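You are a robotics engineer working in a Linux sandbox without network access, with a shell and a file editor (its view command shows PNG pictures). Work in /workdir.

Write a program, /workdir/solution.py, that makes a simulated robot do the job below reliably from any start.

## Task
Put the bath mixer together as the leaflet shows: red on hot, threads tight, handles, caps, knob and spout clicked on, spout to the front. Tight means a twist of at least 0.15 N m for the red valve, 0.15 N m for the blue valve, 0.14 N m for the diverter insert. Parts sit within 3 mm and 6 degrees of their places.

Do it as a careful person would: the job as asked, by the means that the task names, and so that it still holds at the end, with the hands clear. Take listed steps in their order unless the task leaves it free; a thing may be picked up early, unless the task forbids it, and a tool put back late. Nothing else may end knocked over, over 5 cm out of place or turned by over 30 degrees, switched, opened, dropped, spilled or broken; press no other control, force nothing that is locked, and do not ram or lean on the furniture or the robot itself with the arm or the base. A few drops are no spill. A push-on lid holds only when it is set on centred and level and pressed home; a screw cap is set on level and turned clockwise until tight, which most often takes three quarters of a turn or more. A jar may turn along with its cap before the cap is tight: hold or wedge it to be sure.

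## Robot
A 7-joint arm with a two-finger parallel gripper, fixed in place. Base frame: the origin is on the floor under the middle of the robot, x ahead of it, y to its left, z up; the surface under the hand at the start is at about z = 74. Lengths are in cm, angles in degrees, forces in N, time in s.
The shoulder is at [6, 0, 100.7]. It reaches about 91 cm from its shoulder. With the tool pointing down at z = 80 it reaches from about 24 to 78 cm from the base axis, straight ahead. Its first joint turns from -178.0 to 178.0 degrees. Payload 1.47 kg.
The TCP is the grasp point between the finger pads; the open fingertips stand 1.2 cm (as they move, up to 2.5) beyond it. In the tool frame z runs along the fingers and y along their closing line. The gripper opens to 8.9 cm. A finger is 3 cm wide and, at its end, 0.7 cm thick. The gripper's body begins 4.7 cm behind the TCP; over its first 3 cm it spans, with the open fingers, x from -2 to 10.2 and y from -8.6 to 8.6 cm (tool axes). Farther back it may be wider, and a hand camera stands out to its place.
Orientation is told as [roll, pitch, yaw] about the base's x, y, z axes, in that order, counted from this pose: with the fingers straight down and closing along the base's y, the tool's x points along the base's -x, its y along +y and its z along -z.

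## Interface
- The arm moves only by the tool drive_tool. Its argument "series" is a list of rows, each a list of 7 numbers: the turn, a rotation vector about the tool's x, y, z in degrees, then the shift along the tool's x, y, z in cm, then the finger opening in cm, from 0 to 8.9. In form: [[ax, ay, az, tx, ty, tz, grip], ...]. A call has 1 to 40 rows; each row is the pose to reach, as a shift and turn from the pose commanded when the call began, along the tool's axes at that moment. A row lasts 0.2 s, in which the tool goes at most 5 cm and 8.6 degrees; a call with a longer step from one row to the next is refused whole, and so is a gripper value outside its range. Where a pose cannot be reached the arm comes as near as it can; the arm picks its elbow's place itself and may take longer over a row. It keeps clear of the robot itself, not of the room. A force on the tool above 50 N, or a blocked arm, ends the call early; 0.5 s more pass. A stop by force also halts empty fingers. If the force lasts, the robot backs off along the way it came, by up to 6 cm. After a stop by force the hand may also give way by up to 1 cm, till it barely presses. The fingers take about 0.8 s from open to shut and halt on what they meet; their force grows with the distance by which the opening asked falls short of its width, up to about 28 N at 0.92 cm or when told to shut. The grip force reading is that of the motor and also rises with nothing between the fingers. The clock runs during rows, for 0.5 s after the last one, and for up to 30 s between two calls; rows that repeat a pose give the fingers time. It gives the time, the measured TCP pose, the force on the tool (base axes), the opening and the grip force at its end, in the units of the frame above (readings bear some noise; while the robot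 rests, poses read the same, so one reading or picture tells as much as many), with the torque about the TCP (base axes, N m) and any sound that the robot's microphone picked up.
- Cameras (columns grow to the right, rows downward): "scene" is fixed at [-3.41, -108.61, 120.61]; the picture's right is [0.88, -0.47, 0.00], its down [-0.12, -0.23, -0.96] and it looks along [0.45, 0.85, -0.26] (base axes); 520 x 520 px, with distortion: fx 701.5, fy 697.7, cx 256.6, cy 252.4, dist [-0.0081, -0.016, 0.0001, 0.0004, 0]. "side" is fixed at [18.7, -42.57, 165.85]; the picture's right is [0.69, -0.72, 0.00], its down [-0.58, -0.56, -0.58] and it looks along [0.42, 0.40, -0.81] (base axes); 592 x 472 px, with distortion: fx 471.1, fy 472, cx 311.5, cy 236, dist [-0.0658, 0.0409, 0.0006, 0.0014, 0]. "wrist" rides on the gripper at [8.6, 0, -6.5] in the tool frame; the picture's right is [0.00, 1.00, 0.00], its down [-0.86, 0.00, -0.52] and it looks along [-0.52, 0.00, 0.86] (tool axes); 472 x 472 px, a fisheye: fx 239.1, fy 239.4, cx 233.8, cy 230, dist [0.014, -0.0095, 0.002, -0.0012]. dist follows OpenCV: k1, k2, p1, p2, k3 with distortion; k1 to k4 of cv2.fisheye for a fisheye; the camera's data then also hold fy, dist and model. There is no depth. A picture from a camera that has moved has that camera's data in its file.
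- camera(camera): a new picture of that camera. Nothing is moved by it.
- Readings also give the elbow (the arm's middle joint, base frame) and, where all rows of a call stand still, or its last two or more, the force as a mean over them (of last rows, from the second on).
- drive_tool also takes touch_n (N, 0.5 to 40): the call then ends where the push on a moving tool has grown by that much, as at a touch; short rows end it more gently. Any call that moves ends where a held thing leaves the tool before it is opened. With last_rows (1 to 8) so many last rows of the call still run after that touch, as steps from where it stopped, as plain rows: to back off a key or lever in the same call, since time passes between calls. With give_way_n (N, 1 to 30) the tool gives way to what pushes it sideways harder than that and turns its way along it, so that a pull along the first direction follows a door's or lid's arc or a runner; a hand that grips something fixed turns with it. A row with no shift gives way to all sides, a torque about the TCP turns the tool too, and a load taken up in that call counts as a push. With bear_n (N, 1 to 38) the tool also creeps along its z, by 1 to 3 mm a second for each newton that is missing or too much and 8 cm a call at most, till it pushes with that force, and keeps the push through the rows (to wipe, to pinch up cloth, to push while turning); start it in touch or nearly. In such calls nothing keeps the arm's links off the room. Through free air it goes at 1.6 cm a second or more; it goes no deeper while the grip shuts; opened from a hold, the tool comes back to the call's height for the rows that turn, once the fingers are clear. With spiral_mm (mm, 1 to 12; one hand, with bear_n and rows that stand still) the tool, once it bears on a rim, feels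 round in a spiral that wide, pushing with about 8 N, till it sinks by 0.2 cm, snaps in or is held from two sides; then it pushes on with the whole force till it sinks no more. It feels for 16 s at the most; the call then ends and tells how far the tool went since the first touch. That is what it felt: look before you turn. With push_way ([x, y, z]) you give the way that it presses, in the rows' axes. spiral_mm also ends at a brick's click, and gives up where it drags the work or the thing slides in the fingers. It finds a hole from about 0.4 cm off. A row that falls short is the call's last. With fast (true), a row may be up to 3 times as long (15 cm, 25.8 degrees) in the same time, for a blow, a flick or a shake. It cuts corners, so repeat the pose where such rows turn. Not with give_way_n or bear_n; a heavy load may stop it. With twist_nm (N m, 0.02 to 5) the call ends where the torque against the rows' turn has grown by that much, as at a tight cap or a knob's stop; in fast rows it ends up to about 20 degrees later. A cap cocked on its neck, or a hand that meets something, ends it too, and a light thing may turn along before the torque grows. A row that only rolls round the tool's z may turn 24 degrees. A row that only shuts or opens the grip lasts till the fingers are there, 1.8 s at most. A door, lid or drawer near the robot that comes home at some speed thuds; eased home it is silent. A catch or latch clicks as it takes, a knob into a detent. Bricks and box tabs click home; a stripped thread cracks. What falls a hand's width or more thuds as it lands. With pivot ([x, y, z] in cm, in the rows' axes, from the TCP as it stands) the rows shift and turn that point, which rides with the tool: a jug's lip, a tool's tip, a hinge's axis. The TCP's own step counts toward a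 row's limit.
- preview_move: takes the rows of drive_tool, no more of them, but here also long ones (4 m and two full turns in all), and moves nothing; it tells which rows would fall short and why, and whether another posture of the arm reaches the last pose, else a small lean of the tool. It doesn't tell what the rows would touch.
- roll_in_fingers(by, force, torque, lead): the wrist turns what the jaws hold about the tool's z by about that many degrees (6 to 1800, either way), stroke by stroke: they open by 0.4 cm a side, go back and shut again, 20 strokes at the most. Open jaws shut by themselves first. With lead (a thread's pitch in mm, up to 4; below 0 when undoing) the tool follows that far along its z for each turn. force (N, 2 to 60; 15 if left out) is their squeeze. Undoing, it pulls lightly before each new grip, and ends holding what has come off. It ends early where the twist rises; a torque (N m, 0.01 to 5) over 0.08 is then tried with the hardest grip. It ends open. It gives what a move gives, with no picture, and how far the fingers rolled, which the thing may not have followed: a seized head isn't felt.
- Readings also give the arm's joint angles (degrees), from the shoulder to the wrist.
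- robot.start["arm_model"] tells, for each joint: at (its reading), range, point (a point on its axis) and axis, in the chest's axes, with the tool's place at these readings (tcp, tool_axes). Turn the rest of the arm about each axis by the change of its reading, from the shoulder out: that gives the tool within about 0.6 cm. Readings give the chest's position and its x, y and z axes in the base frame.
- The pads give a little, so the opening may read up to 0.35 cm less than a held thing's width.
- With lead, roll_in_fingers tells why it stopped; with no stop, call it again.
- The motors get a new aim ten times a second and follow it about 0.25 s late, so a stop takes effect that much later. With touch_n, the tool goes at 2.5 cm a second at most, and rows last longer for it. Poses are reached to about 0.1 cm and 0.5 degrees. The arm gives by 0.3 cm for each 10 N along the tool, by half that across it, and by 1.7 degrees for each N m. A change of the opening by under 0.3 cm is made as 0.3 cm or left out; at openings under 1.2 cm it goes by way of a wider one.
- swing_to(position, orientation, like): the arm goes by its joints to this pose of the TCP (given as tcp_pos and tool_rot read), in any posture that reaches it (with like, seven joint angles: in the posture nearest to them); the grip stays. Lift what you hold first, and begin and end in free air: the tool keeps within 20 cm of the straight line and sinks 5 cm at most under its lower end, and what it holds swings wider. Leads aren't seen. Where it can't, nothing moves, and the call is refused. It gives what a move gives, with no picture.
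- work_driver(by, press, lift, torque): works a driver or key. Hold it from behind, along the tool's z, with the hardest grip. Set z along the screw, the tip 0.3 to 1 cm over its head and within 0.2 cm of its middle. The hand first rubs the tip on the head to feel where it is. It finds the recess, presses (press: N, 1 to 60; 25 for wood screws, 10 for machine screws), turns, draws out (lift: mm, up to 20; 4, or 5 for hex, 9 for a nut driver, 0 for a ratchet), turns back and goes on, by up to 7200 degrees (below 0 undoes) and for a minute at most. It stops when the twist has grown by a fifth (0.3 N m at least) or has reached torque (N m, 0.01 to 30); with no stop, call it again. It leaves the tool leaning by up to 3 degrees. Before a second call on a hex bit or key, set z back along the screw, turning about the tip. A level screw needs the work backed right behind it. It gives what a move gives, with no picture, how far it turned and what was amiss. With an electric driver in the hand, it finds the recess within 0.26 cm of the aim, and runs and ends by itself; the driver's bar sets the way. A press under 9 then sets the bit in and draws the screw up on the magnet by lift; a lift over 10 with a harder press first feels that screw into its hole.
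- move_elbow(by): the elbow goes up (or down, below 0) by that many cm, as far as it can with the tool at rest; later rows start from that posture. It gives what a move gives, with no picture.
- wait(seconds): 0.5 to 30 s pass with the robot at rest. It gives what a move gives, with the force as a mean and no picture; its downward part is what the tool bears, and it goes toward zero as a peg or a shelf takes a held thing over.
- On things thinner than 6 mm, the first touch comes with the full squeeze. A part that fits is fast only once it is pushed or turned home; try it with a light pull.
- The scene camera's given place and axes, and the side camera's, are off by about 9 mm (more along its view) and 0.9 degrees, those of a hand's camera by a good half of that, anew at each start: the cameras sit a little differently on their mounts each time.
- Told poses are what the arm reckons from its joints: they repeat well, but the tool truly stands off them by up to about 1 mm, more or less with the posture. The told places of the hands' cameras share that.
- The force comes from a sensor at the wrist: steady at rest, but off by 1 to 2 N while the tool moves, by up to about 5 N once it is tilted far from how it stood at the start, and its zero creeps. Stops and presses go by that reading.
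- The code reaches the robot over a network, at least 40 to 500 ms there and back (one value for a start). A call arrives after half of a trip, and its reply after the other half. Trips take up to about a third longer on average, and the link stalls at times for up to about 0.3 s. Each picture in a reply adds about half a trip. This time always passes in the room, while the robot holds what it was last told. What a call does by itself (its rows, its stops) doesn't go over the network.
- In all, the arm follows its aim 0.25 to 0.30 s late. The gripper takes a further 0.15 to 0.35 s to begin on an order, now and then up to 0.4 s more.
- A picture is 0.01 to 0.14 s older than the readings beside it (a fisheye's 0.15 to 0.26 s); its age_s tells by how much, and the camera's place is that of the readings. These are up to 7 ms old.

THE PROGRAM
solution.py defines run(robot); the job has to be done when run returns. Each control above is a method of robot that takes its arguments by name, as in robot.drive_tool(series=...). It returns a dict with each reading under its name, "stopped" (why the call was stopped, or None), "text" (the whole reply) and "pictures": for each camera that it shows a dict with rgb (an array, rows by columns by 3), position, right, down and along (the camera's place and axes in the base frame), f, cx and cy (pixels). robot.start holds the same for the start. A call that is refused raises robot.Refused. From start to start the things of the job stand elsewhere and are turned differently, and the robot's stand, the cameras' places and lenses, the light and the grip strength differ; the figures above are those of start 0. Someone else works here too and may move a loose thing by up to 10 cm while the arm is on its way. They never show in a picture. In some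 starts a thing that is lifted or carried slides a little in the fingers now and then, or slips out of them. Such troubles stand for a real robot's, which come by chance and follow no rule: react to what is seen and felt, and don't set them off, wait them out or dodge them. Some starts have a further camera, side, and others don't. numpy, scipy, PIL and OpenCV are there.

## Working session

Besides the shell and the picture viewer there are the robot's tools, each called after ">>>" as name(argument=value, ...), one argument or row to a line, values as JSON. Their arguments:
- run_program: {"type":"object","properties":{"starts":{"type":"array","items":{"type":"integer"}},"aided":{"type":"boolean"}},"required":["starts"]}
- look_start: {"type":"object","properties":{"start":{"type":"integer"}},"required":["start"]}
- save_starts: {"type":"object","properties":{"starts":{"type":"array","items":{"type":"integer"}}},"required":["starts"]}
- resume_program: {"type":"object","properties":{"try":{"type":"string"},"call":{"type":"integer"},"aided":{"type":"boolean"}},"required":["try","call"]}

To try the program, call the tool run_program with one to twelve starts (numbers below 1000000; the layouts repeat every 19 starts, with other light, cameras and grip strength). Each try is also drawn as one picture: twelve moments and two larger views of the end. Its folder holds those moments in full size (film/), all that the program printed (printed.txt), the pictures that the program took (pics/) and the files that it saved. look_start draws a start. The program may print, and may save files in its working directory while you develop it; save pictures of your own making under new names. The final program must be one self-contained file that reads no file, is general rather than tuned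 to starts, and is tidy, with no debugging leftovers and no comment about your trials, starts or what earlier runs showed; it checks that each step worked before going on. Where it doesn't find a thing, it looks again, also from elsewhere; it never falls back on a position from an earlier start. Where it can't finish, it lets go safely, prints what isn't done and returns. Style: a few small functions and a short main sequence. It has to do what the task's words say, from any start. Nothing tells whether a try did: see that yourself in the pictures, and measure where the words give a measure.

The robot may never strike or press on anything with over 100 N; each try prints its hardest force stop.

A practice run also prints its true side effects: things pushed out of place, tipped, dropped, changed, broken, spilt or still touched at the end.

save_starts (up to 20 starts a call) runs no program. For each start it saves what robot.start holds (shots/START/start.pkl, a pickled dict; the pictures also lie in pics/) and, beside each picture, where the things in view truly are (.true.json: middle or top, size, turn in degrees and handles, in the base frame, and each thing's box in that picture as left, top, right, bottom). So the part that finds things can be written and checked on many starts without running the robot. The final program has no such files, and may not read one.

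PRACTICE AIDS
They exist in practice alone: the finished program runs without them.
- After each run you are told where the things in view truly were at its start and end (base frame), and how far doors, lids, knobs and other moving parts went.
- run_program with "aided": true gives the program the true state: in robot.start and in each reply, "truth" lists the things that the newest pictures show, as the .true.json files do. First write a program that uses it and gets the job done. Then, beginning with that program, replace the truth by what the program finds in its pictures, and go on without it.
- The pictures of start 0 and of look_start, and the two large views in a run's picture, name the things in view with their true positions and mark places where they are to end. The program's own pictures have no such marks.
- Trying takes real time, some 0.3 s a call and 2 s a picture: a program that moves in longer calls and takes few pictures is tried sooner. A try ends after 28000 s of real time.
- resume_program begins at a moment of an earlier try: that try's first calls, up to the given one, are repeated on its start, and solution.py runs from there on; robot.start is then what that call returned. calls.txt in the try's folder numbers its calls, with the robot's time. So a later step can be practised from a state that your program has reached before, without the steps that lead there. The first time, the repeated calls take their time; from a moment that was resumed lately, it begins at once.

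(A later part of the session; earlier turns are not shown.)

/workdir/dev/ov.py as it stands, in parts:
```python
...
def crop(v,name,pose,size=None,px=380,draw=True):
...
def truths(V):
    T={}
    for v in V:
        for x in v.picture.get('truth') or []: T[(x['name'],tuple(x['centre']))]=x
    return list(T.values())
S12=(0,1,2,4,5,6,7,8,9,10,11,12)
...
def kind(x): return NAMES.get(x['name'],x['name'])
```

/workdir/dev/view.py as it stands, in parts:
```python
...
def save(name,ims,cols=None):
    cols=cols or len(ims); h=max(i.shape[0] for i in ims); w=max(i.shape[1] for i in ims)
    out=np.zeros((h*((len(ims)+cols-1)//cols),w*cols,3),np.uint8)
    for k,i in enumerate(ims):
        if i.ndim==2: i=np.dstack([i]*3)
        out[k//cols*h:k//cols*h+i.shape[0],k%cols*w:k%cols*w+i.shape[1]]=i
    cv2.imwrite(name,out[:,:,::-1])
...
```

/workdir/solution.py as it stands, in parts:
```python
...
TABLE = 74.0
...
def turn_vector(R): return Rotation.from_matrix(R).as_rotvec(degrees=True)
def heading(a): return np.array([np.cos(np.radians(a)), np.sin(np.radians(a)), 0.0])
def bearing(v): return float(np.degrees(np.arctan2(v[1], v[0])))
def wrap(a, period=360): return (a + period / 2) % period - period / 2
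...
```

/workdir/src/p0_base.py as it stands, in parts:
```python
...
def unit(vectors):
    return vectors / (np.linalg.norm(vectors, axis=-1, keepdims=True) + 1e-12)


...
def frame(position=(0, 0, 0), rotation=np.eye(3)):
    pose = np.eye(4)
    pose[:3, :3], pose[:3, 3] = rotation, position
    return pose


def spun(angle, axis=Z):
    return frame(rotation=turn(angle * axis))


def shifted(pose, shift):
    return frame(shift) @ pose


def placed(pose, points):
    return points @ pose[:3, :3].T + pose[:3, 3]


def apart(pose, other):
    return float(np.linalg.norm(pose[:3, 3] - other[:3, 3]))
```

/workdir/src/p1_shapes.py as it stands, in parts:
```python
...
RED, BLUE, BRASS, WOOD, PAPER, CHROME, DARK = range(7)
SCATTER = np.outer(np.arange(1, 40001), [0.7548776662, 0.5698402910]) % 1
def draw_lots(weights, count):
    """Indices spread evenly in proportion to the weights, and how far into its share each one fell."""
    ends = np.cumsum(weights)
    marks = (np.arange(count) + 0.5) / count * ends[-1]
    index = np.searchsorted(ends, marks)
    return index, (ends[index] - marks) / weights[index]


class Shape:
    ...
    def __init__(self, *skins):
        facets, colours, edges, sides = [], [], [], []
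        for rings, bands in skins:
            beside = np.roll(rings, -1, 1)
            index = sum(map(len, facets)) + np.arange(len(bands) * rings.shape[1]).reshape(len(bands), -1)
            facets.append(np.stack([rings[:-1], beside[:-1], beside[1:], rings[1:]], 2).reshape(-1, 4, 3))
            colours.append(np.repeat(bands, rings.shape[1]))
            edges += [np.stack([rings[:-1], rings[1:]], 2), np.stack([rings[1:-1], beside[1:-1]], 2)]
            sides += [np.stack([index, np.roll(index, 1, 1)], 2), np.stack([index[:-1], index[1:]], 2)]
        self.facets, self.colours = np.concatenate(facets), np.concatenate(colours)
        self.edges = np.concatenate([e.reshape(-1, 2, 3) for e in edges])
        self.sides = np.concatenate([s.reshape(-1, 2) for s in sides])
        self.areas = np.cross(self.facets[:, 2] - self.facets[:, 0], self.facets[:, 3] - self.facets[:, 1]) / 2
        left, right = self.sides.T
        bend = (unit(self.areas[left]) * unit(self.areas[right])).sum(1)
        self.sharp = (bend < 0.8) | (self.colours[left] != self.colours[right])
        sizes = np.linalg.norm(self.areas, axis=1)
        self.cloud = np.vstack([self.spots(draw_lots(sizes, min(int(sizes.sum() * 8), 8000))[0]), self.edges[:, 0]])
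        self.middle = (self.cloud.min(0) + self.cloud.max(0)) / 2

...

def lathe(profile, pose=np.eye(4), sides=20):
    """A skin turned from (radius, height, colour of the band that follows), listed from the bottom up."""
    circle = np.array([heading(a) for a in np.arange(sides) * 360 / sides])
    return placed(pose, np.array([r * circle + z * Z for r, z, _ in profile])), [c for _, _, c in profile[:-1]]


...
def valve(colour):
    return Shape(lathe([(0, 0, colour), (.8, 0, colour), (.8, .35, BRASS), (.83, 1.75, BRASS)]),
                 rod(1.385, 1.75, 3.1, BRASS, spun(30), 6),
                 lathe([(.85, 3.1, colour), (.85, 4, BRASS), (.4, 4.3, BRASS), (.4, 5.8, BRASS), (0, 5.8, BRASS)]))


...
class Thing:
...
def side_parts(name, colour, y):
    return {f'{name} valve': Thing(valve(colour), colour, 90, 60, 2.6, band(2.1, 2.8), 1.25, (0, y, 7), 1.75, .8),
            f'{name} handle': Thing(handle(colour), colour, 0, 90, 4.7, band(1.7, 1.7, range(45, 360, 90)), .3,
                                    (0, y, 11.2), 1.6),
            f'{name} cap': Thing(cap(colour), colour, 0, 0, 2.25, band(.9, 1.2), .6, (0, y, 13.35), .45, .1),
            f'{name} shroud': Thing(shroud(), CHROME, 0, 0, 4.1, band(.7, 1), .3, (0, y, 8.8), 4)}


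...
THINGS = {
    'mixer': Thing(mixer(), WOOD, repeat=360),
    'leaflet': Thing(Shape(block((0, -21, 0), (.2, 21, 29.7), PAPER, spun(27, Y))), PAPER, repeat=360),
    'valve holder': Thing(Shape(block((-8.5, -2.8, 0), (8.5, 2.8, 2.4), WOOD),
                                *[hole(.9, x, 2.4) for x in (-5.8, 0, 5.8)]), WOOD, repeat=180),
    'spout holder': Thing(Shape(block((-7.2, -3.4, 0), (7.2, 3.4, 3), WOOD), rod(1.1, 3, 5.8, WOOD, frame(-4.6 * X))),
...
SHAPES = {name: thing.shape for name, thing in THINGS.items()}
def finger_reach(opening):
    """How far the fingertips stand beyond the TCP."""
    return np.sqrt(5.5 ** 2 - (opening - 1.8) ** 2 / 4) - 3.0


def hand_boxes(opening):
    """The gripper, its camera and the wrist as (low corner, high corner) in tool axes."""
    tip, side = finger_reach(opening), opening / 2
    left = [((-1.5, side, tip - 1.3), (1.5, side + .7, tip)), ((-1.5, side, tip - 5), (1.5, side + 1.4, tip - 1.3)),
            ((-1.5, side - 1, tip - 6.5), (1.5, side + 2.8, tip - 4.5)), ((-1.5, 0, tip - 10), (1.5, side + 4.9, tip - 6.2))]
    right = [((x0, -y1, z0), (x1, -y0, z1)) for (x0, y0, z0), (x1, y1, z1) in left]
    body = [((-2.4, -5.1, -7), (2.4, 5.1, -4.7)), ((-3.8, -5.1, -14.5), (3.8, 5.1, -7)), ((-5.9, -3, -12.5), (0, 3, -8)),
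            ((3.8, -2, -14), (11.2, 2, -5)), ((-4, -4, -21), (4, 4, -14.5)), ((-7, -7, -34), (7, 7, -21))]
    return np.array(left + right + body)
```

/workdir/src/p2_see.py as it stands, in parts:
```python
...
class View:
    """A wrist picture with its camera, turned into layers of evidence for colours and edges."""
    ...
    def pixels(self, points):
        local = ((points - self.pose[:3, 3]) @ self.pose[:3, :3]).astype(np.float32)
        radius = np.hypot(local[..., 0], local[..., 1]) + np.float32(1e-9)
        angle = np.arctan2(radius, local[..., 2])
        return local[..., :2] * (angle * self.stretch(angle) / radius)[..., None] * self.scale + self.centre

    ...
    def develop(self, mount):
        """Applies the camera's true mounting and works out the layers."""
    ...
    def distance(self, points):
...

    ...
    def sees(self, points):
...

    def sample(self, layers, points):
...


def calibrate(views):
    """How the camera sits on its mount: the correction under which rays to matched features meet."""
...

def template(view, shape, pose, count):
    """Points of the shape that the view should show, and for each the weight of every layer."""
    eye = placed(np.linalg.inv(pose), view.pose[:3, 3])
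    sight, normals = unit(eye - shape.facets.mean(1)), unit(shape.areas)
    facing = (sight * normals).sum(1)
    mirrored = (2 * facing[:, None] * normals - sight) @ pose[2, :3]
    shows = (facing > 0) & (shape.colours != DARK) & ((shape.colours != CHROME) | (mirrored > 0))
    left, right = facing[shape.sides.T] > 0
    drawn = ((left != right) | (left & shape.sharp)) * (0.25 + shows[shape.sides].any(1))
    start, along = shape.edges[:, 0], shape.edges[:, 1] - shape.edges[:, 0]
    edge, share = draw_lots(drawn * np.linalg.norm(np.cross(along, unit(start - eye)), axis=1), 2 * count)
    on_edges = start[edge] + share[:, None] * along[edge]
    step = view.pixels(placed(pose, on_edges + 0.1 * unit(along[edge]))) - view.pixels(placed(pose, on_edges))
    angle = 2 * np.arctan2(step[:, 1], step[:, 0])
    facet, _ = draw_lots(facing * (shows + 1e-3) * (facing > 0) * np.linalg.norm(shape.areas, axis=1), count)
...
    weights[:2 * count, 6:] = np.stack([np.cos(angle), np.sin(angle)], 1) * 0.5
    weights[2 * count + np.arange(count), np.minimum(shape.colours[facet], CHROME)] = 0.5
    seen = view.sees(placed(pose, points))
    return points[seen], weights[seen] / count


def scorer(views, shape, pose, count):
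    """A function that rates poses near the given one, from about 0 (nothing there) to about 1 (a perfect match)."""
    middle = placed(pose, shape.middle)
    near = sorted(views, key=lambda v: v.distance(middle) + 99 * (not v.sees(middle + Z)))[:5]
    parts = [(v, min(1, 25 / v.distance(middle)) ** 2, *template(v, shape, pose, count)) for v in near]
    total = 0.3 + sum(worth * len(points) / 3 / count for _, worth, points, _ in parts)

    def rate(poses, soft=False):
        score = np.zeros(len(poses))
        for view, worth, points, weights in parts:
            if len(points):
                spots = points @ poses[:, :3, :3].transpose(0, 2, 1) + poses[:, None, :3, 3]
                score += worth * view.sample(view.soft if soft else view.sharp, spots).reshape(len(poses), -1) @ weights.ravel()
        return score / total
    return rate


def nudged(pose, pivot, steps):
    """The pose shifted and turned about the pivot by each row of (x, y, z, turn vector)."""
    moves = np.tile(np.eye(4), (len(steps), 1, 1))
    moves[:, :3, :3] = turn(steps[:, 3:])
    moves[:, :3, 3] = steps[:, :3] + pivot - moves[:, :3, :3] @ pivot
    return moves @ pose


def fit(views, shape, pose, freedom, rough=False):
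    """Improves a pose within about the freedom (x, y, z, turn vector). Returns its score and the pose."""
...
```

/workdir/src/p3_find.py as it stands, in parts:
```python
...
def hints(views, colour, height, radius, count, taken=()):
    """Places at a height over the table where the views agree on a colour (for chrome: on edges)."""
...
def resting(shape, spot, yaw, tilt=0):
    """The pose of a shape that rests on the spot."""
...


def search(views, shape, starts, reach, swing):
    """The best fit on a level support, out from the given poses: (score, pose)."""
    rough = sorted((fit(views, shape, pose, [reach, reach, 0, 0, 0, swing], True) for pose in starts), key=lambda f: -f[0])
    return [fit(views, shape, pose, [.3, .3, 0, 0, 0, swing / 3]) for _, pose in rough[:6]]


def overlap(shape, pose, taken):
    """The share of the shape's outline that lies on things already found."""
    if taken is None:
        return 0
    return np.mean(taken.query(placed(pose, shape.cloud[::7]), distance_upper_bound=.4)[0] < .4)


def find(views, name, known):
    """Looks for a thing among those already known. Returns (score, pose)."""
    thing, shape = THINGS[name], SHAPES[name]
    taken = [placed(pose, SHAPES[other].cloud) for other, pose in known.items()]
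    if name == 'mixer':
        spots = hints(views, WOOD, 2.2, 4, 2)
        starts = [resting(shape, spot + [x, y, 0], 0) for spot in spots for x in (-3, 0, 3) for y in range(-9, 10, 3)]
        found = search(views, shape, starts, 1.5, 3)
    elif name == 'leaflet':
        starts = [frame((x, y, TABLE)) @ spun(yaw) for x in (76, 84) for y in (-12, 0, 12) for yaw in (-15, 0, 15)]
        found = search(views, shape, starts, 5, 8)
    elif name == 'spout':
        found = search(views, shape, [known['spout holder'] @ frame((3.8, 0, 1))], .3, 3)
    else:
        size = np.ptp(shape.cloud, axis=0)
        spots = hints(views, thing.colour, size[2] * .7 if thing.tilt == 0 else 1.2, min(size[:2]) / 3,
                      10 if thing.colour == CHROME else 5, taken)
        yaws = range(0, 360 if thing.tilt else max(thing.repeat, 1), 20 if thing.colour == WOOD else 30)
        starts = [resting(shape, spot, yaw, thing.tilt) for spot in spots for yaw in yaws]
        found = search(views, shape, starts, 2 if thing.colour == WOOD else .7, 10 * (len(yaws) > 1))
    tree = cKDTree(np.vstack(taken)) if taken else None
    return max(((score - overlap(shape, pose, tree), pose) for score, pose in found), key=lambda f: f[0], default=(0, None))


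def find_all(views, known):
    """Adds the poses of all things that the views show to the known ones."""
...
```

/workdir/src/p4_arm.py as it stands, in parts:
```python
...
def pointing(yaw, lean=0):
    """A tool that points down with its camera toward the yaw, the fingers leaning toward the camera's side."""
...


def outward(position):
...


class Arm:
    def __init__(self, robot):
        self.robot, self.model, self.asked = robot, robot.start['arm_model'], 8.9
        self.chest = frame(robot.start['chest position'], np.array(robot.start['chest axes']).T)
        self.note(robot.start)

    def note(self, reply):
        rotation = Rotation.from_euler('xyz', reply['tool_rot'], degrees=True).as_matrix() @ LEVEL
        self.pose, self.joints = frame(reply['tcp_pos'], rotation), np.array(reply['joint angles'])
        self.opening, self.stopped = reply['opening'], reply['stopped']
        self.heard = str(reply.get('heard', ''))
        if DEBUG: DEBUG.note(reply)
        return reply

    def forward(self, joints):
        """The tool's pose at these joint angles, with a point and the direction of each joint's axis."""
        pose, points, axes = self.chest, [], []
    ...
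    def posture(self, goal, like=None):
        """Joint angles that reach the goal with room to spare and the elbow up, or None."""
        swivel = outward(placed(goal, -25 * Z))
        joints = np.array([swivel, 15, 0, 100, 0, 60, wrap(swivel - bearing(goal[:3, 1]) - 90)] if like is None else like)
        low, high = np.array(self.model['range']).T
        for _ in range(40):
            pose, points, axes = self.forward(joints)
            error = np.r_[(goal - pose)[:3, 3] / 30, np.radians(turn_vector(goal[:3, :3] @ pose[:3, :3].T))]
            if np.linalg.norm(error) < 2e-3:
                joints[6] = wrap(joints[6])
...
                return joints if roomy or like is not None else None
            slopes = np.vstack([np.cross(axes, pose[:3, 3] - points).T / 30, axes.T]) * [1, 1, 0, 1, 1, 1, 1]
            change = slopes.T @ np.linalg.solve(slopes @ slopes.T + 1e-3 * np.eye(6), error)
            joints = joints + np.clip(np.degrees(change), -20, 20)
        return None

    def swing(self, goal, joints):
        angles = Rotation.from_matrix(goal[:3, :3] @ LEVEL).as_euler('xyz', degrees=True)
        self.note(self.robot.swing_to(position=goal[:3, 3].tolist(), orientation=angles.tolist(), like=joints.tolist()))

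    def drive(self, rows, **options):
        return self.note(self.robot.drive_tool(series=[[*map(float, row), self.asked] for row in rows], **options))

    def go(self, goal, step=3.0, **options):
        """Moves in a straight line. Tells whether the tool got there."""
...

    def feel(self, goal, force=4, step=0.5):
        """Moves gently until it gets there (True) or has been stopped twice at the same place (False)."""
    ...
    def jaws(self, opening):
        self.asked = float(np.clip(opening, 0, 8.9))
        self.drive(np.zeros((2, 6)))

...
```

```bash
cd /workdir/src; python3 - <<'E'
s=open('p1_shapes.py').read()
i=s.index("    left = [(("); 
s=s[:i]+'''    finger = [((-1.5, side, tip - 1.3), (1.5, side + .7, tip)), ((-1.5, side, tip - 5), (1.5, side + 1.4, tip - 1.3)),
              ((-1.5, side - 1, tip - 6.5), (1.5, side + 2.8, tip - 4.5)),
              ((-1.5, 0, tip - 10), (1.5, side + 4.9, tip - 6.2))]
    fingers = [box for low, high in finger for box in ((low, high), ((low[0], -high[1], low[2]), (high[0], -low[1], high[2])))]
    body = [((-2.4, -5.1, -7), (2.4, 5.1, -4.7)), ((-3.8, -5.1, -14.5), (3.8, 5.1, -7)), ((-5.9, -3, -12.5), (0, 3, -8)),
            ((3.8, -2, -14), (11.2, 2, -5)), ((-4, -4, -21), (4, 4, -14.5)), ((-7, -7, -34), (7, 7, -21))]
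    return np.array(fingers + body)
'''
s=s.replace("Thing(valve(colour), colour, 90, 60,","Thing(valve(colour), colour, 90, 0,")
open('p1_shapes.py','w').write(s)
s=open('p4_arm.py').read()
s=s.replace('''class Arm:
''','''class Setback(Exception):
    """A step did not work."""


class Arm:
''').replace("self.robot, self.model, self.asked = robot, robot.start['arm_model'], 8.9","self.robot, self.model, self.asked, self.held = robot, robot.start['arm_model'], 8.9, 0")
s=s.replace('''        self.opening, self.stopped = reply['opening'], reply['stopped']
''','''        self.opening, self.stopped = reply['opening'], reply['stopped'] or ''
''').replace('''        if DEBUG: DEBUG.note(reply)
''','''        if DEBUG: DEBUG.note(reply)
        if self.held and (self.opening < self.held - 0.6 or 'left the' in self.stopped):
            self.held = 0
            raise Setback('it slipped out of the fingers')
''').replace('''                roomy = (joints > low + 8).all() and (joints < high - 8).all() and joints[3] > 42
                return joints if roomy or like is not None else None''','''                roomy = like is not None or ((joints > low + 8) & (joints < high - 8)).all()
                return joints if roomy and joints[3] > 40 else None''')
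s=s.replace('''        self.asked = float(np.clip(opening, 0, 8.9))
''','''        self.asked, self.held = float(np.clip(opening, 0, 8.9)), 0
''').replace('''like=joints.tolist()))
''','''like=joints.tolist()))
        if apart(self.pose, goal) > 1:
            raise Setback('the arm was stopped on its way')
''')
open('p4_arm.py','w').write(s)
E
cat > p5_plan.py <<'E'


# ---------------------------------------------------------------- planning grips and ways

CORNERS = np.array(list(itertools.product((0, 1), repeat=3)))
PAD = np.array([(x, 0, -depth) for x in np.arange(-1.3, 1.35, .1) for depth in np.arange(.2, 2.5, .1)])


def clearance(tool, boxes, cloud):
    """The least distance, up to 3 cm, from boxes on the tool to the cloud and (but for the fingers) to the table."""
    local = (cloud - tool[:3, 3]) @ tool[:3, :3]
    local = local[((local > boxes.min((0, 1)) - 3) & (local < boxes.max((0, 1)) + 3)).all(1)]
    outside = np.maximum(np.maximum(boxes[:, :1] - local, local - boxes[:, 1:]), 0)
    lowest = placed(tool, boxes[4:, CORNERS, [0, 1, 2]])[..., 2].min() - TABLE
    return min(np.sqrt((outside ** 2).sum(-1).min(initial=9)), lowest - 0.5)


def awkwardness(arm, tool, opening, cloud):
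    """How poor a pose of the hand is for want of room, there and straight above; infinite if it is impossible."""
    joints = arm.posture(tool)
    if joints is None or arm.posture(shifted(tool, 6 * Z)) is None:
        return np.inf
    gap = min(clearance(shifted(tool, rise * Z), hand_boxes(opening), cloud) for rise in (0, 2, 5))
    return np.inf if gap < 0.15 else 5 * max(0, 1 - gap) ** 2 + (joints[6] / 200) ** 2


def grips(thing, pose, leans, low):
    """Ways to hold a thing that lies at the pose, best first: (cost, the tool's pose in the thing's frame)."""
    tip, reach = finger_reach(thing.width), thing.width / 2 + 1.5
    tips = np.array([(x, y, tip) for x in (-1.5, 1.5) for y in (-reach, reach)])
    floor, found = placed(pose, thing.shape.cloud)[:, 2].min(), []
    for (one, other, spins), lean in itertools.product(thing.holds, leans):
        for spin in spins:
            axes = pointing(spin, lean)[:3, :3]
            slant, roll = np.degrees([np.arccos(np.clip(-pose[2, :3] @ axes[:, 2], -1, 1)),
                                      np.arcsin(min(1, abs(pose[2, :3] @ axes[:, 1])))])
            if slant > 52 or roll > 52:
                continue
            half = (1.2 * heading(spin) if thing.repeat == 90 else (other - one) / 2) @ axes
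            margin = np.minimum(-PAD[:, 2] - abs(half[2]), 1.5 - abs(PAD[:, 0]) - abs(half[0]))
            places = (one + other) / 2 - (PAD + tip * Z) @ axes.T
            ends = places[:, None] + tips @ axes.T
            fits = (placed(pose, ends)[..., 2].min(1) > floor + 0.2) & (ends[..., 2].min(1) > low) & (margin > 0.05)
            costs = 2 * (1 - np.minimum(margin, 1)) ** 2 + 0.1 * abs(PAD[:, 0]) + 0.1 * abs(PAD[:, 2] + 1.1)
            if fits.any():
                best = np.argmin(np.where(fits, costs, np.inf))
                found.append((costs[best] + (slant / 45) ** 2 + roll / 20, frame(places[best], axes)))
    return sorted(found, key=lambda grip: grip[0])


def plan(arm, thing, pose, goals, cloud, goal_cloud, leans, low):
    """The best way to take a thing and set it down at one of the goals: (cost, grip, opening, goal)."""
    best = (np.inf, None, None, None)
    for cost, grip in grips(thing, pose, leans, low):
        if cost >= best[0]:
            break
        cost, opening = min((cost + extra + awkwardness(arm, pose @ grip, thing.width + play, cloud), thing.width + play)
                            for play, extra in ((1.6, 0), (0.9, 0.4)))
        options = [(((goal @ grip)[2, 2] + 1) * 3 + extra, goal) for extra, goal in goals]
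        for extra, goal in sorted(options, key=lambda option: option[0]):
            if cost + extra < best[0]:
                total = cost + extra + awkwardness(arm, goal @ grip, thing.width + 1.2, goal_cloud)
                best = (total, grip, opening, goal) if total < best[0] else best
    return best


def raised(arm, pose, height, like=None):
    """The pose lifted to the height, and drawn in toward the robot if need be, with its joint angles."""
    for inward in (0, 2, 4, 7, 11):
        lifted = shifted(pose, max(0, height - pose[2, 3]) * Z - inward * heading(outward(pose[:3, 3])))
        joints = arm.posture(lifted, like)
        if joints is not None:
            return lifted, joints
    raise Setback('a place is out of reach')


def travel(arm, goal, cloud, load=()):
    """Takes the hand, and the boxes of its load, to the goal over everything in the cloud."""
    boxes = np.array([*hand_boxes(arm.opening), *load])
    for height in range(81, 110, 3):
        (start, first), (end, last) = raised(arm, arm.pose, height, arm.joints), raised(arm, goal, height)
        if all(clearance(arm.forward(joints)[0], boxes, cloud) > 1.8 for joints in np.linspace(first, last, 25)):
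            break
    if apart(start, arm.pose) > 0.5:
        arm.go(start)
    arm.swing(end, last)
    if apart(end, goal) > 0.5:
        arm.go(goal)
E
cat > p6_job.py <<'E'


# ---------------------------------------------------------------- the job

LOOKOUTS = [(46, -28, 10, 25), (67, -33, -15, 25), (72, -11, 20, 30), (48, 0, -25, 15), (72, 11, -20, 30),
            (66, 33, 15, 25), (46, 28, -10, 25)]


class Job:
    def __init__(self, robot):
        self.arm, self.known, self.done, self.mount = Arm(robot), {}, ['mixer'], np.eye(4)

    def cloud(self, *without):
        clouds = [placed(pose, SHAPES[name].cloud) for name, pose in self.known.items() if name not in without]
        return np.vstack([np.zeros((0, 3)), *clouds])

    def look_from(self, goal):
        travel(self.arm, goal, self.cloud())
        self.arm.note(self.arm.robot.wait(seconds=0.5))
        return self.arm.view()

    def tour(self):
        order = LOOKOUTS[::-1] if self.arm.pose[1, 3] > 0 else LOOKOUTS
        return [self.look_from(frame((x, y, 97)) @ pointing(outward(np.array([x, y, 0])) + yaw, lean))
                for x, y, yaw, lean in order]

    def get_bearings(self):
        views = self.tour()
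        self.mount = calibrate(views)
        mixer = find([view.develop(self.mount) for view in views], 'mixer', {})[1]
        close = [self.look_from(mixer @ frame(20 * Z) @ pointing(yaw)) for yaw in (120, 0, -120)]
        self.mount = calibrate(views + close)
        views = [view.develop(self.mount) for view in views + close]
        mixer = fit(close, SHAPES['mixer'], mixer, [.3, .3, 0, 0, 0, 1])[1]
        if DEBUG: DEBUG.say('mixer', mixer[:3, 3], bearing(mixer[:3, 0]), 'mount', self.mount[:3, 3], turn_vector(self.mount[:3, :3]))
        self.known = find_all(views, {'mixer': mixer})

    def survey(self):
        self.arm.jaws(8.9)
        views = [view.develop(self.mount) for view in self.tour()]
        self.known = find_all(views, {name: self.known[name] for name in self.done})

    def seat_of(self, name, height=0):
        return self.known['mixer'] @ frame(THINGS[name].seat + height * Z)

    def spot(self, name):
        """Corrects a thing's pose by a picture from where the hand is."""
        view, thing = self.arm.view().develop(self.mount), THINGS[name]
        swing = 3 * (thing.repeat > 0 or self.known[name][2, 2] ** 2 < 0.9)
        score, pose = fit([view], thing.shape, self.known[name], [.25, .25, 0, 0, 0, swing])
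        if DEBUG: DEBUG.spotted(name, score, pose, self.known[name])
        if score < 0.25 or apart(pose, self.known[name]) > 0.8:
            raise Setback('it is not where it was seen')
        self.known[name] = pose

    def pick(self, name, grip, opening):
        """Takes a thing. Returns its pose in the tool's frame."""
        arm, thing = self.arm, THINGS[name]
        arm.jaws(opening)
        travel(arm, shifted(self.known[name] @ grip, 6 * Z), self.cloud())
        self.spot(name)
        arm.go(shifted(self.known[name] @ grip, 4 * Z))
        if not arm.feel(self.known[name] @ grip):
            raise Setback('something is in the way of the fingers')
        self.spot(name)
        arm.jaws(0)
        if abs(arm.opening - thing.width) > 0.45:
            raise Setback('the fingers did not get it')
        arm.held = arm.opening
        shift = np.linalg.inv(arm.pose)[:3, :3] @ (self.known.pop(name) @ grip - arm.pose)[:3, 3]
        hold = shifted(np.linalg.inv(grip), shift * [1, 0, 1])
        if DEBUG: DEBUG.hold(name, hold, 'gripped')
        arm.go(shifted(arm.pose, 4 * Z), step=1.5)
        if DEBUG: DEBUG.hold(name, hold, 'lifted')
        return hold

    def set_on(self, name, hold, goal):
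        """Brings the held part to its goal on the mixer and lets go."""
        arm, thing = self.arm, THINGS[name]
        tool, cloud = goal @ np.linalg.inv(hold), placed(hold, thing.shape.cloud)
        above = shifted(tool, (thing.entry - thing.start + 1.2) * Z)
        travel(arm, shifted(above, Z), self.cloud(), [(cloud.min(0), cloud.max(0))])
        arm.go(above)
        if DEBUG: DEBUG.hold(name, hold, 'above')
        arm.feel(shifted(tool, -0.4 * Z))
        if DEBUG: DEBUG.hold(name, hold, 'touched', goal)
        if arm.pose[2, 3] > tool[2, 3] + 0.25:
            arm.drive(np.zeros((3, 6)), bear_n=12, spiral_mm=4, push_way=(-arm.pose[2, :3]).tolist())
            if DEBUG: DEBUG.hold(name, hold, 'spiralled', goal)
        arm.jaws(thing.width + 1.2)
        arm.go(shifted(arm.pose, 4 * Z), step=1.5)
        self.known[name] = goal

    def screw(self, name):
        arm, thing = self.arm, THINGS[name]
        tool = self.seat_of(name, thing.start + thing.holds[0][0][2] - .15 + finger_reach(thing.width)) @ pointing(0)
        arm.jaws(4.2)
        travel(arm, shifted(tool, 4 * Z), self.cloud())
        if not arm.feel(tool):
            raise Setback('something is in the way of the fingers')
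        for _ in range(3):
            arm.note(arm.robot.roll_in_fingers(by=1800, force=20, torque=0.3, lead=2))
            if arm.stopped:
                break
        if DEBUG: DEBUG.true(name)
        arm.jaws(4.2)
        arm.go(shifted(arm.pose, 5 * Z))

    def press(self, name, goal):
        arm = self.arm
        top = placed(goal, np.array([-2.5 * (name == 'spout'), 0, SHAPES[name].cloud[:, 2].max()]))
        tool = frame(top + finger_reach(0) * Z) @ pointing(0)
        arm.jaws(0)
        travel(arm, shifted(tool, 3 * Z), self.cloud())
        arm.feel(shifted(tool, -0.5 * Z))
        for force in (10, 16, 22, 28, 34, 40):
            arm.go(shifted(arm.pose, -4 * Z), step=0.5, touch_n=force)
            if DEBUG: DEBUG.say('press', force, round(arm.pose[2, 3] - tool[2, 3], 2), arm.heard)
            if arm.heard:
                break
        if DEBUG: DEBUG.true(name)
        arm.go(shifted(arm.pose, 4 * Z))

    def move_aside(self, name):
        """Lays a part down again where and how it can be taken for its place."""
        thing, cloud = THINGS[name], self.cloud(name)
        spots = FLOOR[(abs(FLOOR[..., 0] - 46) < 6) & (abs(FLOOR[..., 1]) < 30)]
        spot = spots[np.argmax(np.minimum(cKDTree(cloud[:, :2]).query(spots[:, :2])[0], 10) - abs(spots[:, 1]) / 50)]
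        goals = [(3 * (tilt != thing.tilt) + (tilt > 0) * abs(wrap(yaw - outward(spot) - 180)) / 45,
                  resting(thing.shape, spot, yaw, tilt)) for tilt in {thing.tilt, 90} for yaw in range(0, 360, 15)]
        cost, grip, opening, goal = plan(self.arm, thing, self.known[name], goals, cloud, cloud, range(-180, 180, 15), -9)
        if grip is None:
            raise Setback('the hand cannot get at it')
        if DEBUG: DEBUG.plan('aside', cost, self.known[name] @ grip, opening, goal @ grip)
        hold = self.pick(name, grip, opening)
        tool, load = goal @ np.linalg.inv(hold), placed(hold, thing.shape.cloud)
        travel(self.arm, shifted(tool, 3 * Z), cloud, [(load.min(0), load.max(0))])
        self.arm.feel(shifted(tool, -0.1 * Z))
        self.arm.jaws(opening)
        self.arm.go(shifted(self.arm.pose, 5 * Z), step=1.5)
        self.known[name] = goal

    def fit_part(self, name):
        thing = THINGS[name]
        if name not in self.known:
            raise Setback('it was not found')
        seat, cloud = self.seat_of(name, thing.start), self.cloud(name)
        goals = [(0, seat @ spun(angle)) for angle in range(0, 360, thing.repeat or 15)]
        around = cloud[np.linalg.norm((cloud - seat[:3, 3])[:, :2], axis=1) > 2.8]
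        for _ in range(3):
            cost, grip, opening, goal = plan(self.arm, thing, self.known[name], goals, cloud, around, range(-75, 76, 15), thing.low)
            if grip is not None:
                break
            self.move_aside(name)
        else:
            raise Setback('it cannot be taken the right way round')
        if DEBUG: DEBUG.plan('plan', cost, self.known[name] @ grip, opening, goal @ grip)
        self.set_on(name, self.pick(name, grip, opening), goal)
        if thing.tilt:
            self.screw(name)
        elif 'shroud' not in name and name != 'ring':
            self.press(name, goal)
        self.known[name] = shifted(goal, -thing.start * Z)
        self.done.append(name)


STEPS = ['red valve', 'blue valve', 'insert', 'red shroud', 'blue shroud', 'red handle', 'blue handle',
         'red cap', 'blue cap', 'ring', 'knob', 'spout']


def run(robot):
    job = Job(robot)
    if DEBUG: DEBUG.job = job
    job.get_bearings()
    for name in STEPS:
        if DEBUG: DEBUG.say('=====', name)
        for attempt in range(4):
            try:
                if attempt:
                    job.survey()
                job.fit_part(name)
                break
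            except (Setback, robot.Refused) as reason:
                print(f'{name}: {reason}')
        else:
            print(f'Not done: {name} and what follows it')
            break
E
cat > debug.py <<'E'


import pickle, sys, os, time as _time
np.set_printoptions(precision=2, suppress=True, linewidth=200)
NAMES = {'shroud': 'chrome shroud', 'ring': 'spout ring', 'knob': 'diverter knob', 'red cap': 'red index cap', 'blue cap': 'blue index cap', 'red handle': 'red cross handle', 'blue handle': 'blue cross handle', 'insert': 'diverter insert', 'spout': 'swan spout', 'red shroud': 'chrome shroud', 'blue shroud': 'chrome shroud'}
class Debug:
    def __init__(s):
        s.n = 0; s.calls = 0; s.t = 0; s.f = open('log.txt', 'w'); s.truth = []; s.t0 = None; s.job = None
    def say(s, *a): print('%d/%.0f' % (s.calls, s.t), *a, file=s.f, flush=True)
    def note(s, r):
        s.calls += 1; s.t = r['time']; s.last = r
        if s.t0 is None: s.t0 = s.t
        if s.calls > 1800 or s.t - s.t0 > 2600: raise SystemError('watchdog')
        st = (r['stopped'] or '')
        ex = {k: v for k, v in r.items() if k not in ('stopped', 'mean force', 'text', 'time', 'tcp_pos', 'tool_rot', 'ft_force', 'torque', 'opening', 'gripper_force', 'joint angles', 'elbow', "joints allow a turn about the tool's z of", 'chest position', 'chest axes', 'truth', 'pictures', 'arm_model', 'stops so far')}
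        if ex or (st and 'as much as was asked' not in st): s.say('   reply', r['tcp_pos'], r['ft_force'], r['opening'], st[:200], ex)
        print(s.calls, s.t, r['tcp_pos'], r['tool_rot'], r['ft_force'], r['opening'], r['joint angles'], st[:60], file=open('trace.txt', 'a'))
    def camera(s, robot):
        r = robot.camera(camera='wrist'); s.truth = r.get('truth') or []; s.calls += 1
        return r
    def view(s, v, **more):
        c = dict(v.picture); c.update(tcp=s.last['tcp_pos'], rpy=s.last['tool_rot'], opening=v.opening, truth=s.truth, known=dict(s.job.known), mount=s.job.mount, done=list(s.job.done), **more)
        pickle.dump(c, open('v%03d.pkl' % s.n, 'wb')); s.n += 1
    def err(s, name, pose):
        c = placed(pose, SHAPES[name].middle); T = [x for x in s.truth if x['name'] == NAMES.get(name, name)]
        if not T: return ''
        x = min(T, key=lambda x: np.linalg.norm(c - x['centre']))
        return 'true-est %s tilt %s yaw %s' % (x['centre'] - c, x['tilt'], x['yaw'])
    def found(s, name, score, pose):
        if pose is None: s.say('found', name, None)
        else: s.say('found', name, round(score, 2), placed(pose, SHAPES[name].middle), 'tilt %.0f' % np.degrees(np.arccos(np.clip(pose[2, 2], -1, 1))))
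    def spotted(s, name, score, pose, old): s.say('spot v%d' % (s.n - 1), round(score, 2), 'moved', (pose - old)[:3, 3], s.err(name, pose))
    def hold(s, name, hold, tag, goal=None):
        a = s.job.arm; v = View(s.camera(a.robot)['pictures']['wrist'], a.pose, a.opening); s.view(v, hold=hold, name=name, tag=tag)
        s.say(tag, 'v%d' % (s.n - 1), 'o', a.opening, s.err(name, a.pose @ hold), '' if goal is None else 'from goal %s' % (a.pose @ hold - goal)[:3, 3])
    def true(s, name):
        s.camera(s.job.arm.robot); s.say('true', [(x['centre'], x['yaw'], x['tilt']) for x in s.truth if x['name'] == NAMES.get(name, name)])
    def plan(s, tag, cost, pick, opening, put):
        f = lambda p: '%s yaw %.0f lean %.0f roll %.0f' % (p[:3, 3], bearing(p[:3, 1]) + 90, np.degrees(np.arcsin(p[2, 0])), np.degrees(np.arcsin(p[2, 1])))
        s.say(tag, round(cost, 2), f(pick), 'open', round(opening, 1), '->', f(put))
DEBUG = Debug()
E
cat > build.sh <<'E'
#!/bin/bash
# dev build: ./build.sh [extra.py ...]
cd /workdir/src
cat p[0-6]*.py debug.py "$@" | sed "s/View(self.robot.camera(camera='wrist')/View(DEBUG.camera(self.robot)/; s/^    if DEBUG: print(len(a)/    if DEBUG: DEBUG.say('calib', len(a)/" > ../solution.py
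python3 -m pyflakes ../solution.py 2>/dev/null | head
E
chmod +x build.sh; cd ../dev; sed -i 's/p\[0-3\]/p[0-6]/' ov.py; cat > t4.py <<'E'
from ov import *
class R: start=pickle.load(open('/workdir/shots/3/start.pkl','rb'))
class D:
    def found(s,n,sc,p): s.sc[n]=sc
    def __getattr__(s,k): return lambda *a,**k: None
import ov
for s in map(int,sys.argv[1:]) if sys.argv[1:] else S12:
    V=views('016_start%d'%s); T=truths(V); t=time.time(); ov.DEBUG=d=D(); d.sc={}
    W=find_all(V,{}); out='%d '%s
    for k in THINGS:
        if k not in W: out+='| %s MISSING'%k; continue
        c=placed(W[k],SHAPES[k].middle); e=[np.linalg.norm((c-x['centre'])[:2]) for x in T if kind(x)==k or kind(x)=='shroud' and 'shroud' in k]
        if k=='mixer': out+=str(W[k][:2,3])
        elif min(e)>(3.2 if k=='leaflet' else .4): out+='| %s %.2f e%.1f'%(k,d.sc[k],min(e))
    print(out,round(time.time()-t)); pickle.dump(W,open('/tmp/W%d.pkl'%s,'wb'))
E
python3 t4.py
```

```text
0 [62.07 -0.98]| red valve MISSING| blue valve MISSING 8
1 [ 61.9  -10.93]| blue valve 0.30 e2.6 8
2 [ 62.09 -10.87]| blue valve MISSING| insert 0.40 e20.6 8
4 [62.04 -0.98]| spout MISSING| red valve 0.27 e42.7| red cap MISSING| blue valve MISSING| insert 0.40 e10.8 8
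5 [62.08 -0.86]| blue valve MISSING| insert 0.44 e22.6 8
6 [ 61.95 -10.99]| red valve MISSING| blue valve MISSING| insert 0.42 e18.6 8
7 [67.07 -5.98]| blue valve MISSING 9
8 [ 67.01 -10.87]| blue valve MISSING 8
9 [62.02 -0.9 ]| spout MISSING| blue valve MISSING 9
10 [62.14 -8.38]| spout 0.26 e0.5| red valve MISSING| blue valve MISSING 9
11 [62.17  6.68]| red valve MISSING| blue valve MISSING| insert 0.43 e21.5 9
12 [62.01 -0.94]| spout MISSING| blue valve MISSING 9
```

```bash
cd /workdir/src; python3 - <<'E'
s=open('p2_see.py').read()
i=s.index("def template("); j=s.index("def nudged(")
s=s[:i]+'''def template(view, shape, pose, count):
    """Points of the shape that the view should show, and for each the weight of every layer."""
    eye = placed(np.linalg.inv(pose), view.pose[:3, 3])
    sight = unit(eye - shape.facets.mean(1))
    facing = (sight * shape.normals).sum(1)
    mirrored = (2 * facing[:, None] * shape.normals - sight) @ pose[2, :3]
    shows = (facing > 0) & (shape.colours != DARK) & ((shape.colours != CHROME) | (mirrored > 0))
    left, right = facing[shape.sides.T] > 0
    drawn = ((left != right) | (left & shape.sharp)) * (0.25 + shows[shape.sides].any(1))
    start, along = shape.edges[:, 0], shape.edges[:, 1] - shape.edges[:, 0]
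    edge, share = draw_lots(drawn * np.linalg.norm(np.cross(along, unit(start - eye)), axis=1), 2 * count)
    on_edges = start[edge] + share[:, None] * along[edge]
    step = view.pixels(placed(pose, on_edges + 0.1 * unit(along[edge]))) - view.pixels(placed(pose, on_edges))
    angle = 2 * np.arctan2(step[:, 1], step[:, 0])
    facet, _ = draw_lots(np.maximum(facing, 0) * (shows + 1e-3) * shape.areas, count)
    points, weights = np.vstack([on_edges, shape.spots(facet)]), np.zeros((3 * count, 8), np.float32)
    bare = ~shape.hides(points, eye, facing > 0)
    weights[:-count, 6:] = np.stack([np.cos(angle), np.sin(angle)], 1) / (1 + bare[:-count].sum())
    weights[np.arange(-count, 0), np.minimum(shape.colours[facet], CHROME)] = 0.5 / (1 + bare[-count:].sum())
    seen = bare & view.sees(placed(pose, points))
    return points[seen], weights[seen], seen.sum() / (1 + bare.sum())


def scorer(views, shape, pose, count):
    """A function that rates poses near the given one, from about 0 (nothing there) to about 1 (a perfect match)."""
    middle = placed(pose, shape.middle)
    near = sorted(views, key=lambda v: v.distance(middle) + 99 * (not v.sees(middle + Z)))[:5]
    parts = [(v, min(1, 25 / v.distance(middle)) ** 2, *template(v, shape, pose, count)) for v in near]
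    total = 0.2 + sum(worth * share for _, worth, _, _, share in parts)

    def rate(poses, soft=False):
        score = np.zeros(len(poses))
        for view, worth, points, weights, share in parts:
            if share:
                spots = points @ poses[:, :3, :3].transpose(0, 2, 1) + poses[:, None, :3, 3]
                values = view.sample(view.soft if soft else view.sharp, spots)
                score += worth * values.reshape(len(poses), -1) @ weights.ravel()
        return score / total
    return rate


'''+s[j:]
open('p2_see.py','w').write(s)
s=open('p1_shapes.py').read()
i=s.index("        self.areas = np.cross"); j=s.index("def lathe(")
s=s[:i]+'''        spans = np.cross(self.facets[:, 2] - self.facets[:, 0], self.facets[:, 3] - self.facets[:, 1]) / 2
        self.areas, self.normals = np.linalg.norm(spans, axis=1), unit(spans)
        left, right = self.sides.T
        bend = (self.normals[left] * self.normals[right]).sum(1)
        self.sharp = (bend < 0.8) | (self.colours[left] != self.colours[right])
        spots = self.spots(draw_lots(self.areas, min(int(self.areas.sum() * 8), 8000))[0])
        self.cloud = np.vstack([spots, self.edges[:, 0]])
        self.middle = (self.cloud.min(0) + self.cloud.max(0)) / 2

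    def spots(self, index):
        a, b = SCATTER[:len(index)].T
        return np.einsum('kn,nkd->nd', [(1 - a) * (1 - b), a * (1 - b), a * b, (1 - a) * b], self.facets[index])

    def hides(self, points, eye, front):
        """Which points lie behind the facets that front the eye."""
        corners, normals, rays = self.facets[front] - eye, self.normals[front], points - eye
        walls = np.cross(corners, np.roll(corners, -1, 1)).transpose(1, 2, 0)
        return ((rays @ walls <= 1e-9).all(0) & (rays @ normals.T < (corners[:, 0] * normals).sum(1) - 0.08)).any(1)


'''+s[j:]
open('p1_shapes.py','w').write(s)
s=open('p3_find.py').read()
i=s.index("def search("); j=s.index("def overlap(")
s=s[:i]+'''def best_of(fits, count):
    """The best (score, pose) pairs, leaving out near copies."""
    kept = []
    for score, pose in sorted(fits, key=lambda found: -found[0]):
        if len(kept) < count and not any(apart(pose, other) < 0.8 for _, other in kept):
            kept.append((score, pose))
    return kept


def search(views, shape, starts, reach, swing):
    """The best fits on a level support within reach of the given poses."""
    grid = np.arange(-reach, reach + 0.1, max(0.4, reach / 20))
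    steps, fits = np.array([(x, y, 0, 0, 0, 0) for x in grid for y in grid]), []
    for start in starts:
        poses = nudged(start, np.zeros(3), steps)
        scores = scorer(views, shape, start, 25)(poses, soft=True)
        fits.append((scores.max(), poses[scores.argmax()]))
    fits = [fit(views, shape, pose, [.5, .5, 0, 0, 0, swing], rough=True) for _, pose in best_of(fits, 10)]
    return [fit(views, shape, pose, [.25, .25, 0, 0, 0, swing / 3]) for _, pose in best_of(fits, 5)]


'''+s[j:]
i=s.index("    if name == 'mixer':"); j=s.index("    tree = cKD")
s=s[:i]+'''    if name == 'mixer':
        starts = [resting(shape, spot, yaw) for spot in hints(views, WOOD, 2.2, 4, 3) for yaw in (-6, 0, 6)]
        found = search(views, shape, starts, 10, 3)
    elif name == 'leaflet':
        found = search(views, shape, [frame((82, 0, TABLE)) @ spun(yaw) for yaw in range(-25, 26, 5)], 20, 3)
    elif name == 'spout':
        found = search(views, shape, [known['spout holder'] @ frame((3.8, 0, 1))], .4, 3)
    else:
        size = np.ptp(shape.cloud, axis=0)
        spots = hints(views, thing.colour, size[2] * .7 if thing.tilt == 0 else 1.2, min(size[:2]) / 3,
                      10 if thing.colour == CHROME else 5, taken)
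        yaws = range(0, 360 if thing.tilt else max(thing.repeat, 1), 12 if thing.colour == WOOD else 30)
        starts = [resting(shape, spot, yaw, thing.tilt) for spot in spots for yaw in yaws]
        found = search(views, shape, starts, 4 if thing.colour == WOOD else 1.6, 8 * (len(yaws) > 1))
'''+s[j:]
open('p3_find.py','w').write(s)
s=open('p1_shapes.py').read().replace("Thing(valve(colour), colour, 90","Thing(valve(colour), BRASS, 90"); open('p1_shapes.py','w').write(s)
E
cd ../dev; python3 t4.py; cat > t5.py <<'E'
from ov import *
V=views('016_start9'); W=pickle.load(open('/tmp/W9.pkl','rb')); V2=views('016_start1'); W2=pickle.load(open('/tmp/W1.pkl','rb'))
def near(V,p,k=0): return sorted(V,key=lambda v:v.distance(p[:3,3])+99*(not v.sees(p[:3,3]+Z)))[k]
save('/tmp/a.png',[crop(V[7],'mixer',W['mixer'],24,630),crop(V[8],'mixer',W['mixer'],24,630),crop(V[3],'mixer',W['mixer'],24,630)]+[np.vstack([np.hstack([crop(near(V2,W2[n],k),n,W2[n],None,315) for k in (0,1)]) for n in ns]) for ns in (('insert','knob'),('spout','spout holder'),('leaflet','red cap'))],3)
E
python3 t5.py
```

```text
0 [62.07 -0.96] 9
1 [ 61.89 -10.95] 9
2 [ 62.1  -10.88] 9
4 [62.05 -0.97]| spout MISSING| red valve 0.44 e40.8| blue valve 0.38 e40.8 10
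5 [62.09 -0.85] 9
6 [ 61.95 -11.  ] 8
7 [67.08 -5.97] 9
8 [ 67.02 -10.89] 9
9 [62.03 -0.89]| spout MISSING 9
10 [62.1 -0.9] 9
11 [62.16 -0.94] 9
12 [62.01 -0.93]| spout MISSING 9Traceback (most recent call last):
  File "/workdir/dev/t5.py", line 4, in <module>
    save('/tmp/a.png',[crop(V[7],'mixer',W['mixer'],24,630),crop(V[8],'mixer',W['mixer'],24,630),crop(V[3],'mixer',W['mixer'],24,630)]+[np.vstack([np.hstack([crop(near(V2,W2[n],k),n,W2[n],None,315) for k in (0,1)]) for n in ns]) for ns in (('insert','knob'),('spout','spout holder'),('leaflet','red cap'))],3)
                       ~~~~^^^^^^^^^^^^^^^^^^^^^^^^^^^^^^^^
  File "/workdir/dev/ov.py", line 19, in crop
    e=placed(np.linalg.inv(pose),eye); face=((e-sh.facets.mean(1))*sh.areas).sum(1)>0; l,rr=face[sh.sides.T]
                                             ~~~~~~~~~~~~~~~~~~~~~^~~~~~~~~
ValueError: operands could not be broadcast together with shapes (472,3) (472,) 
```

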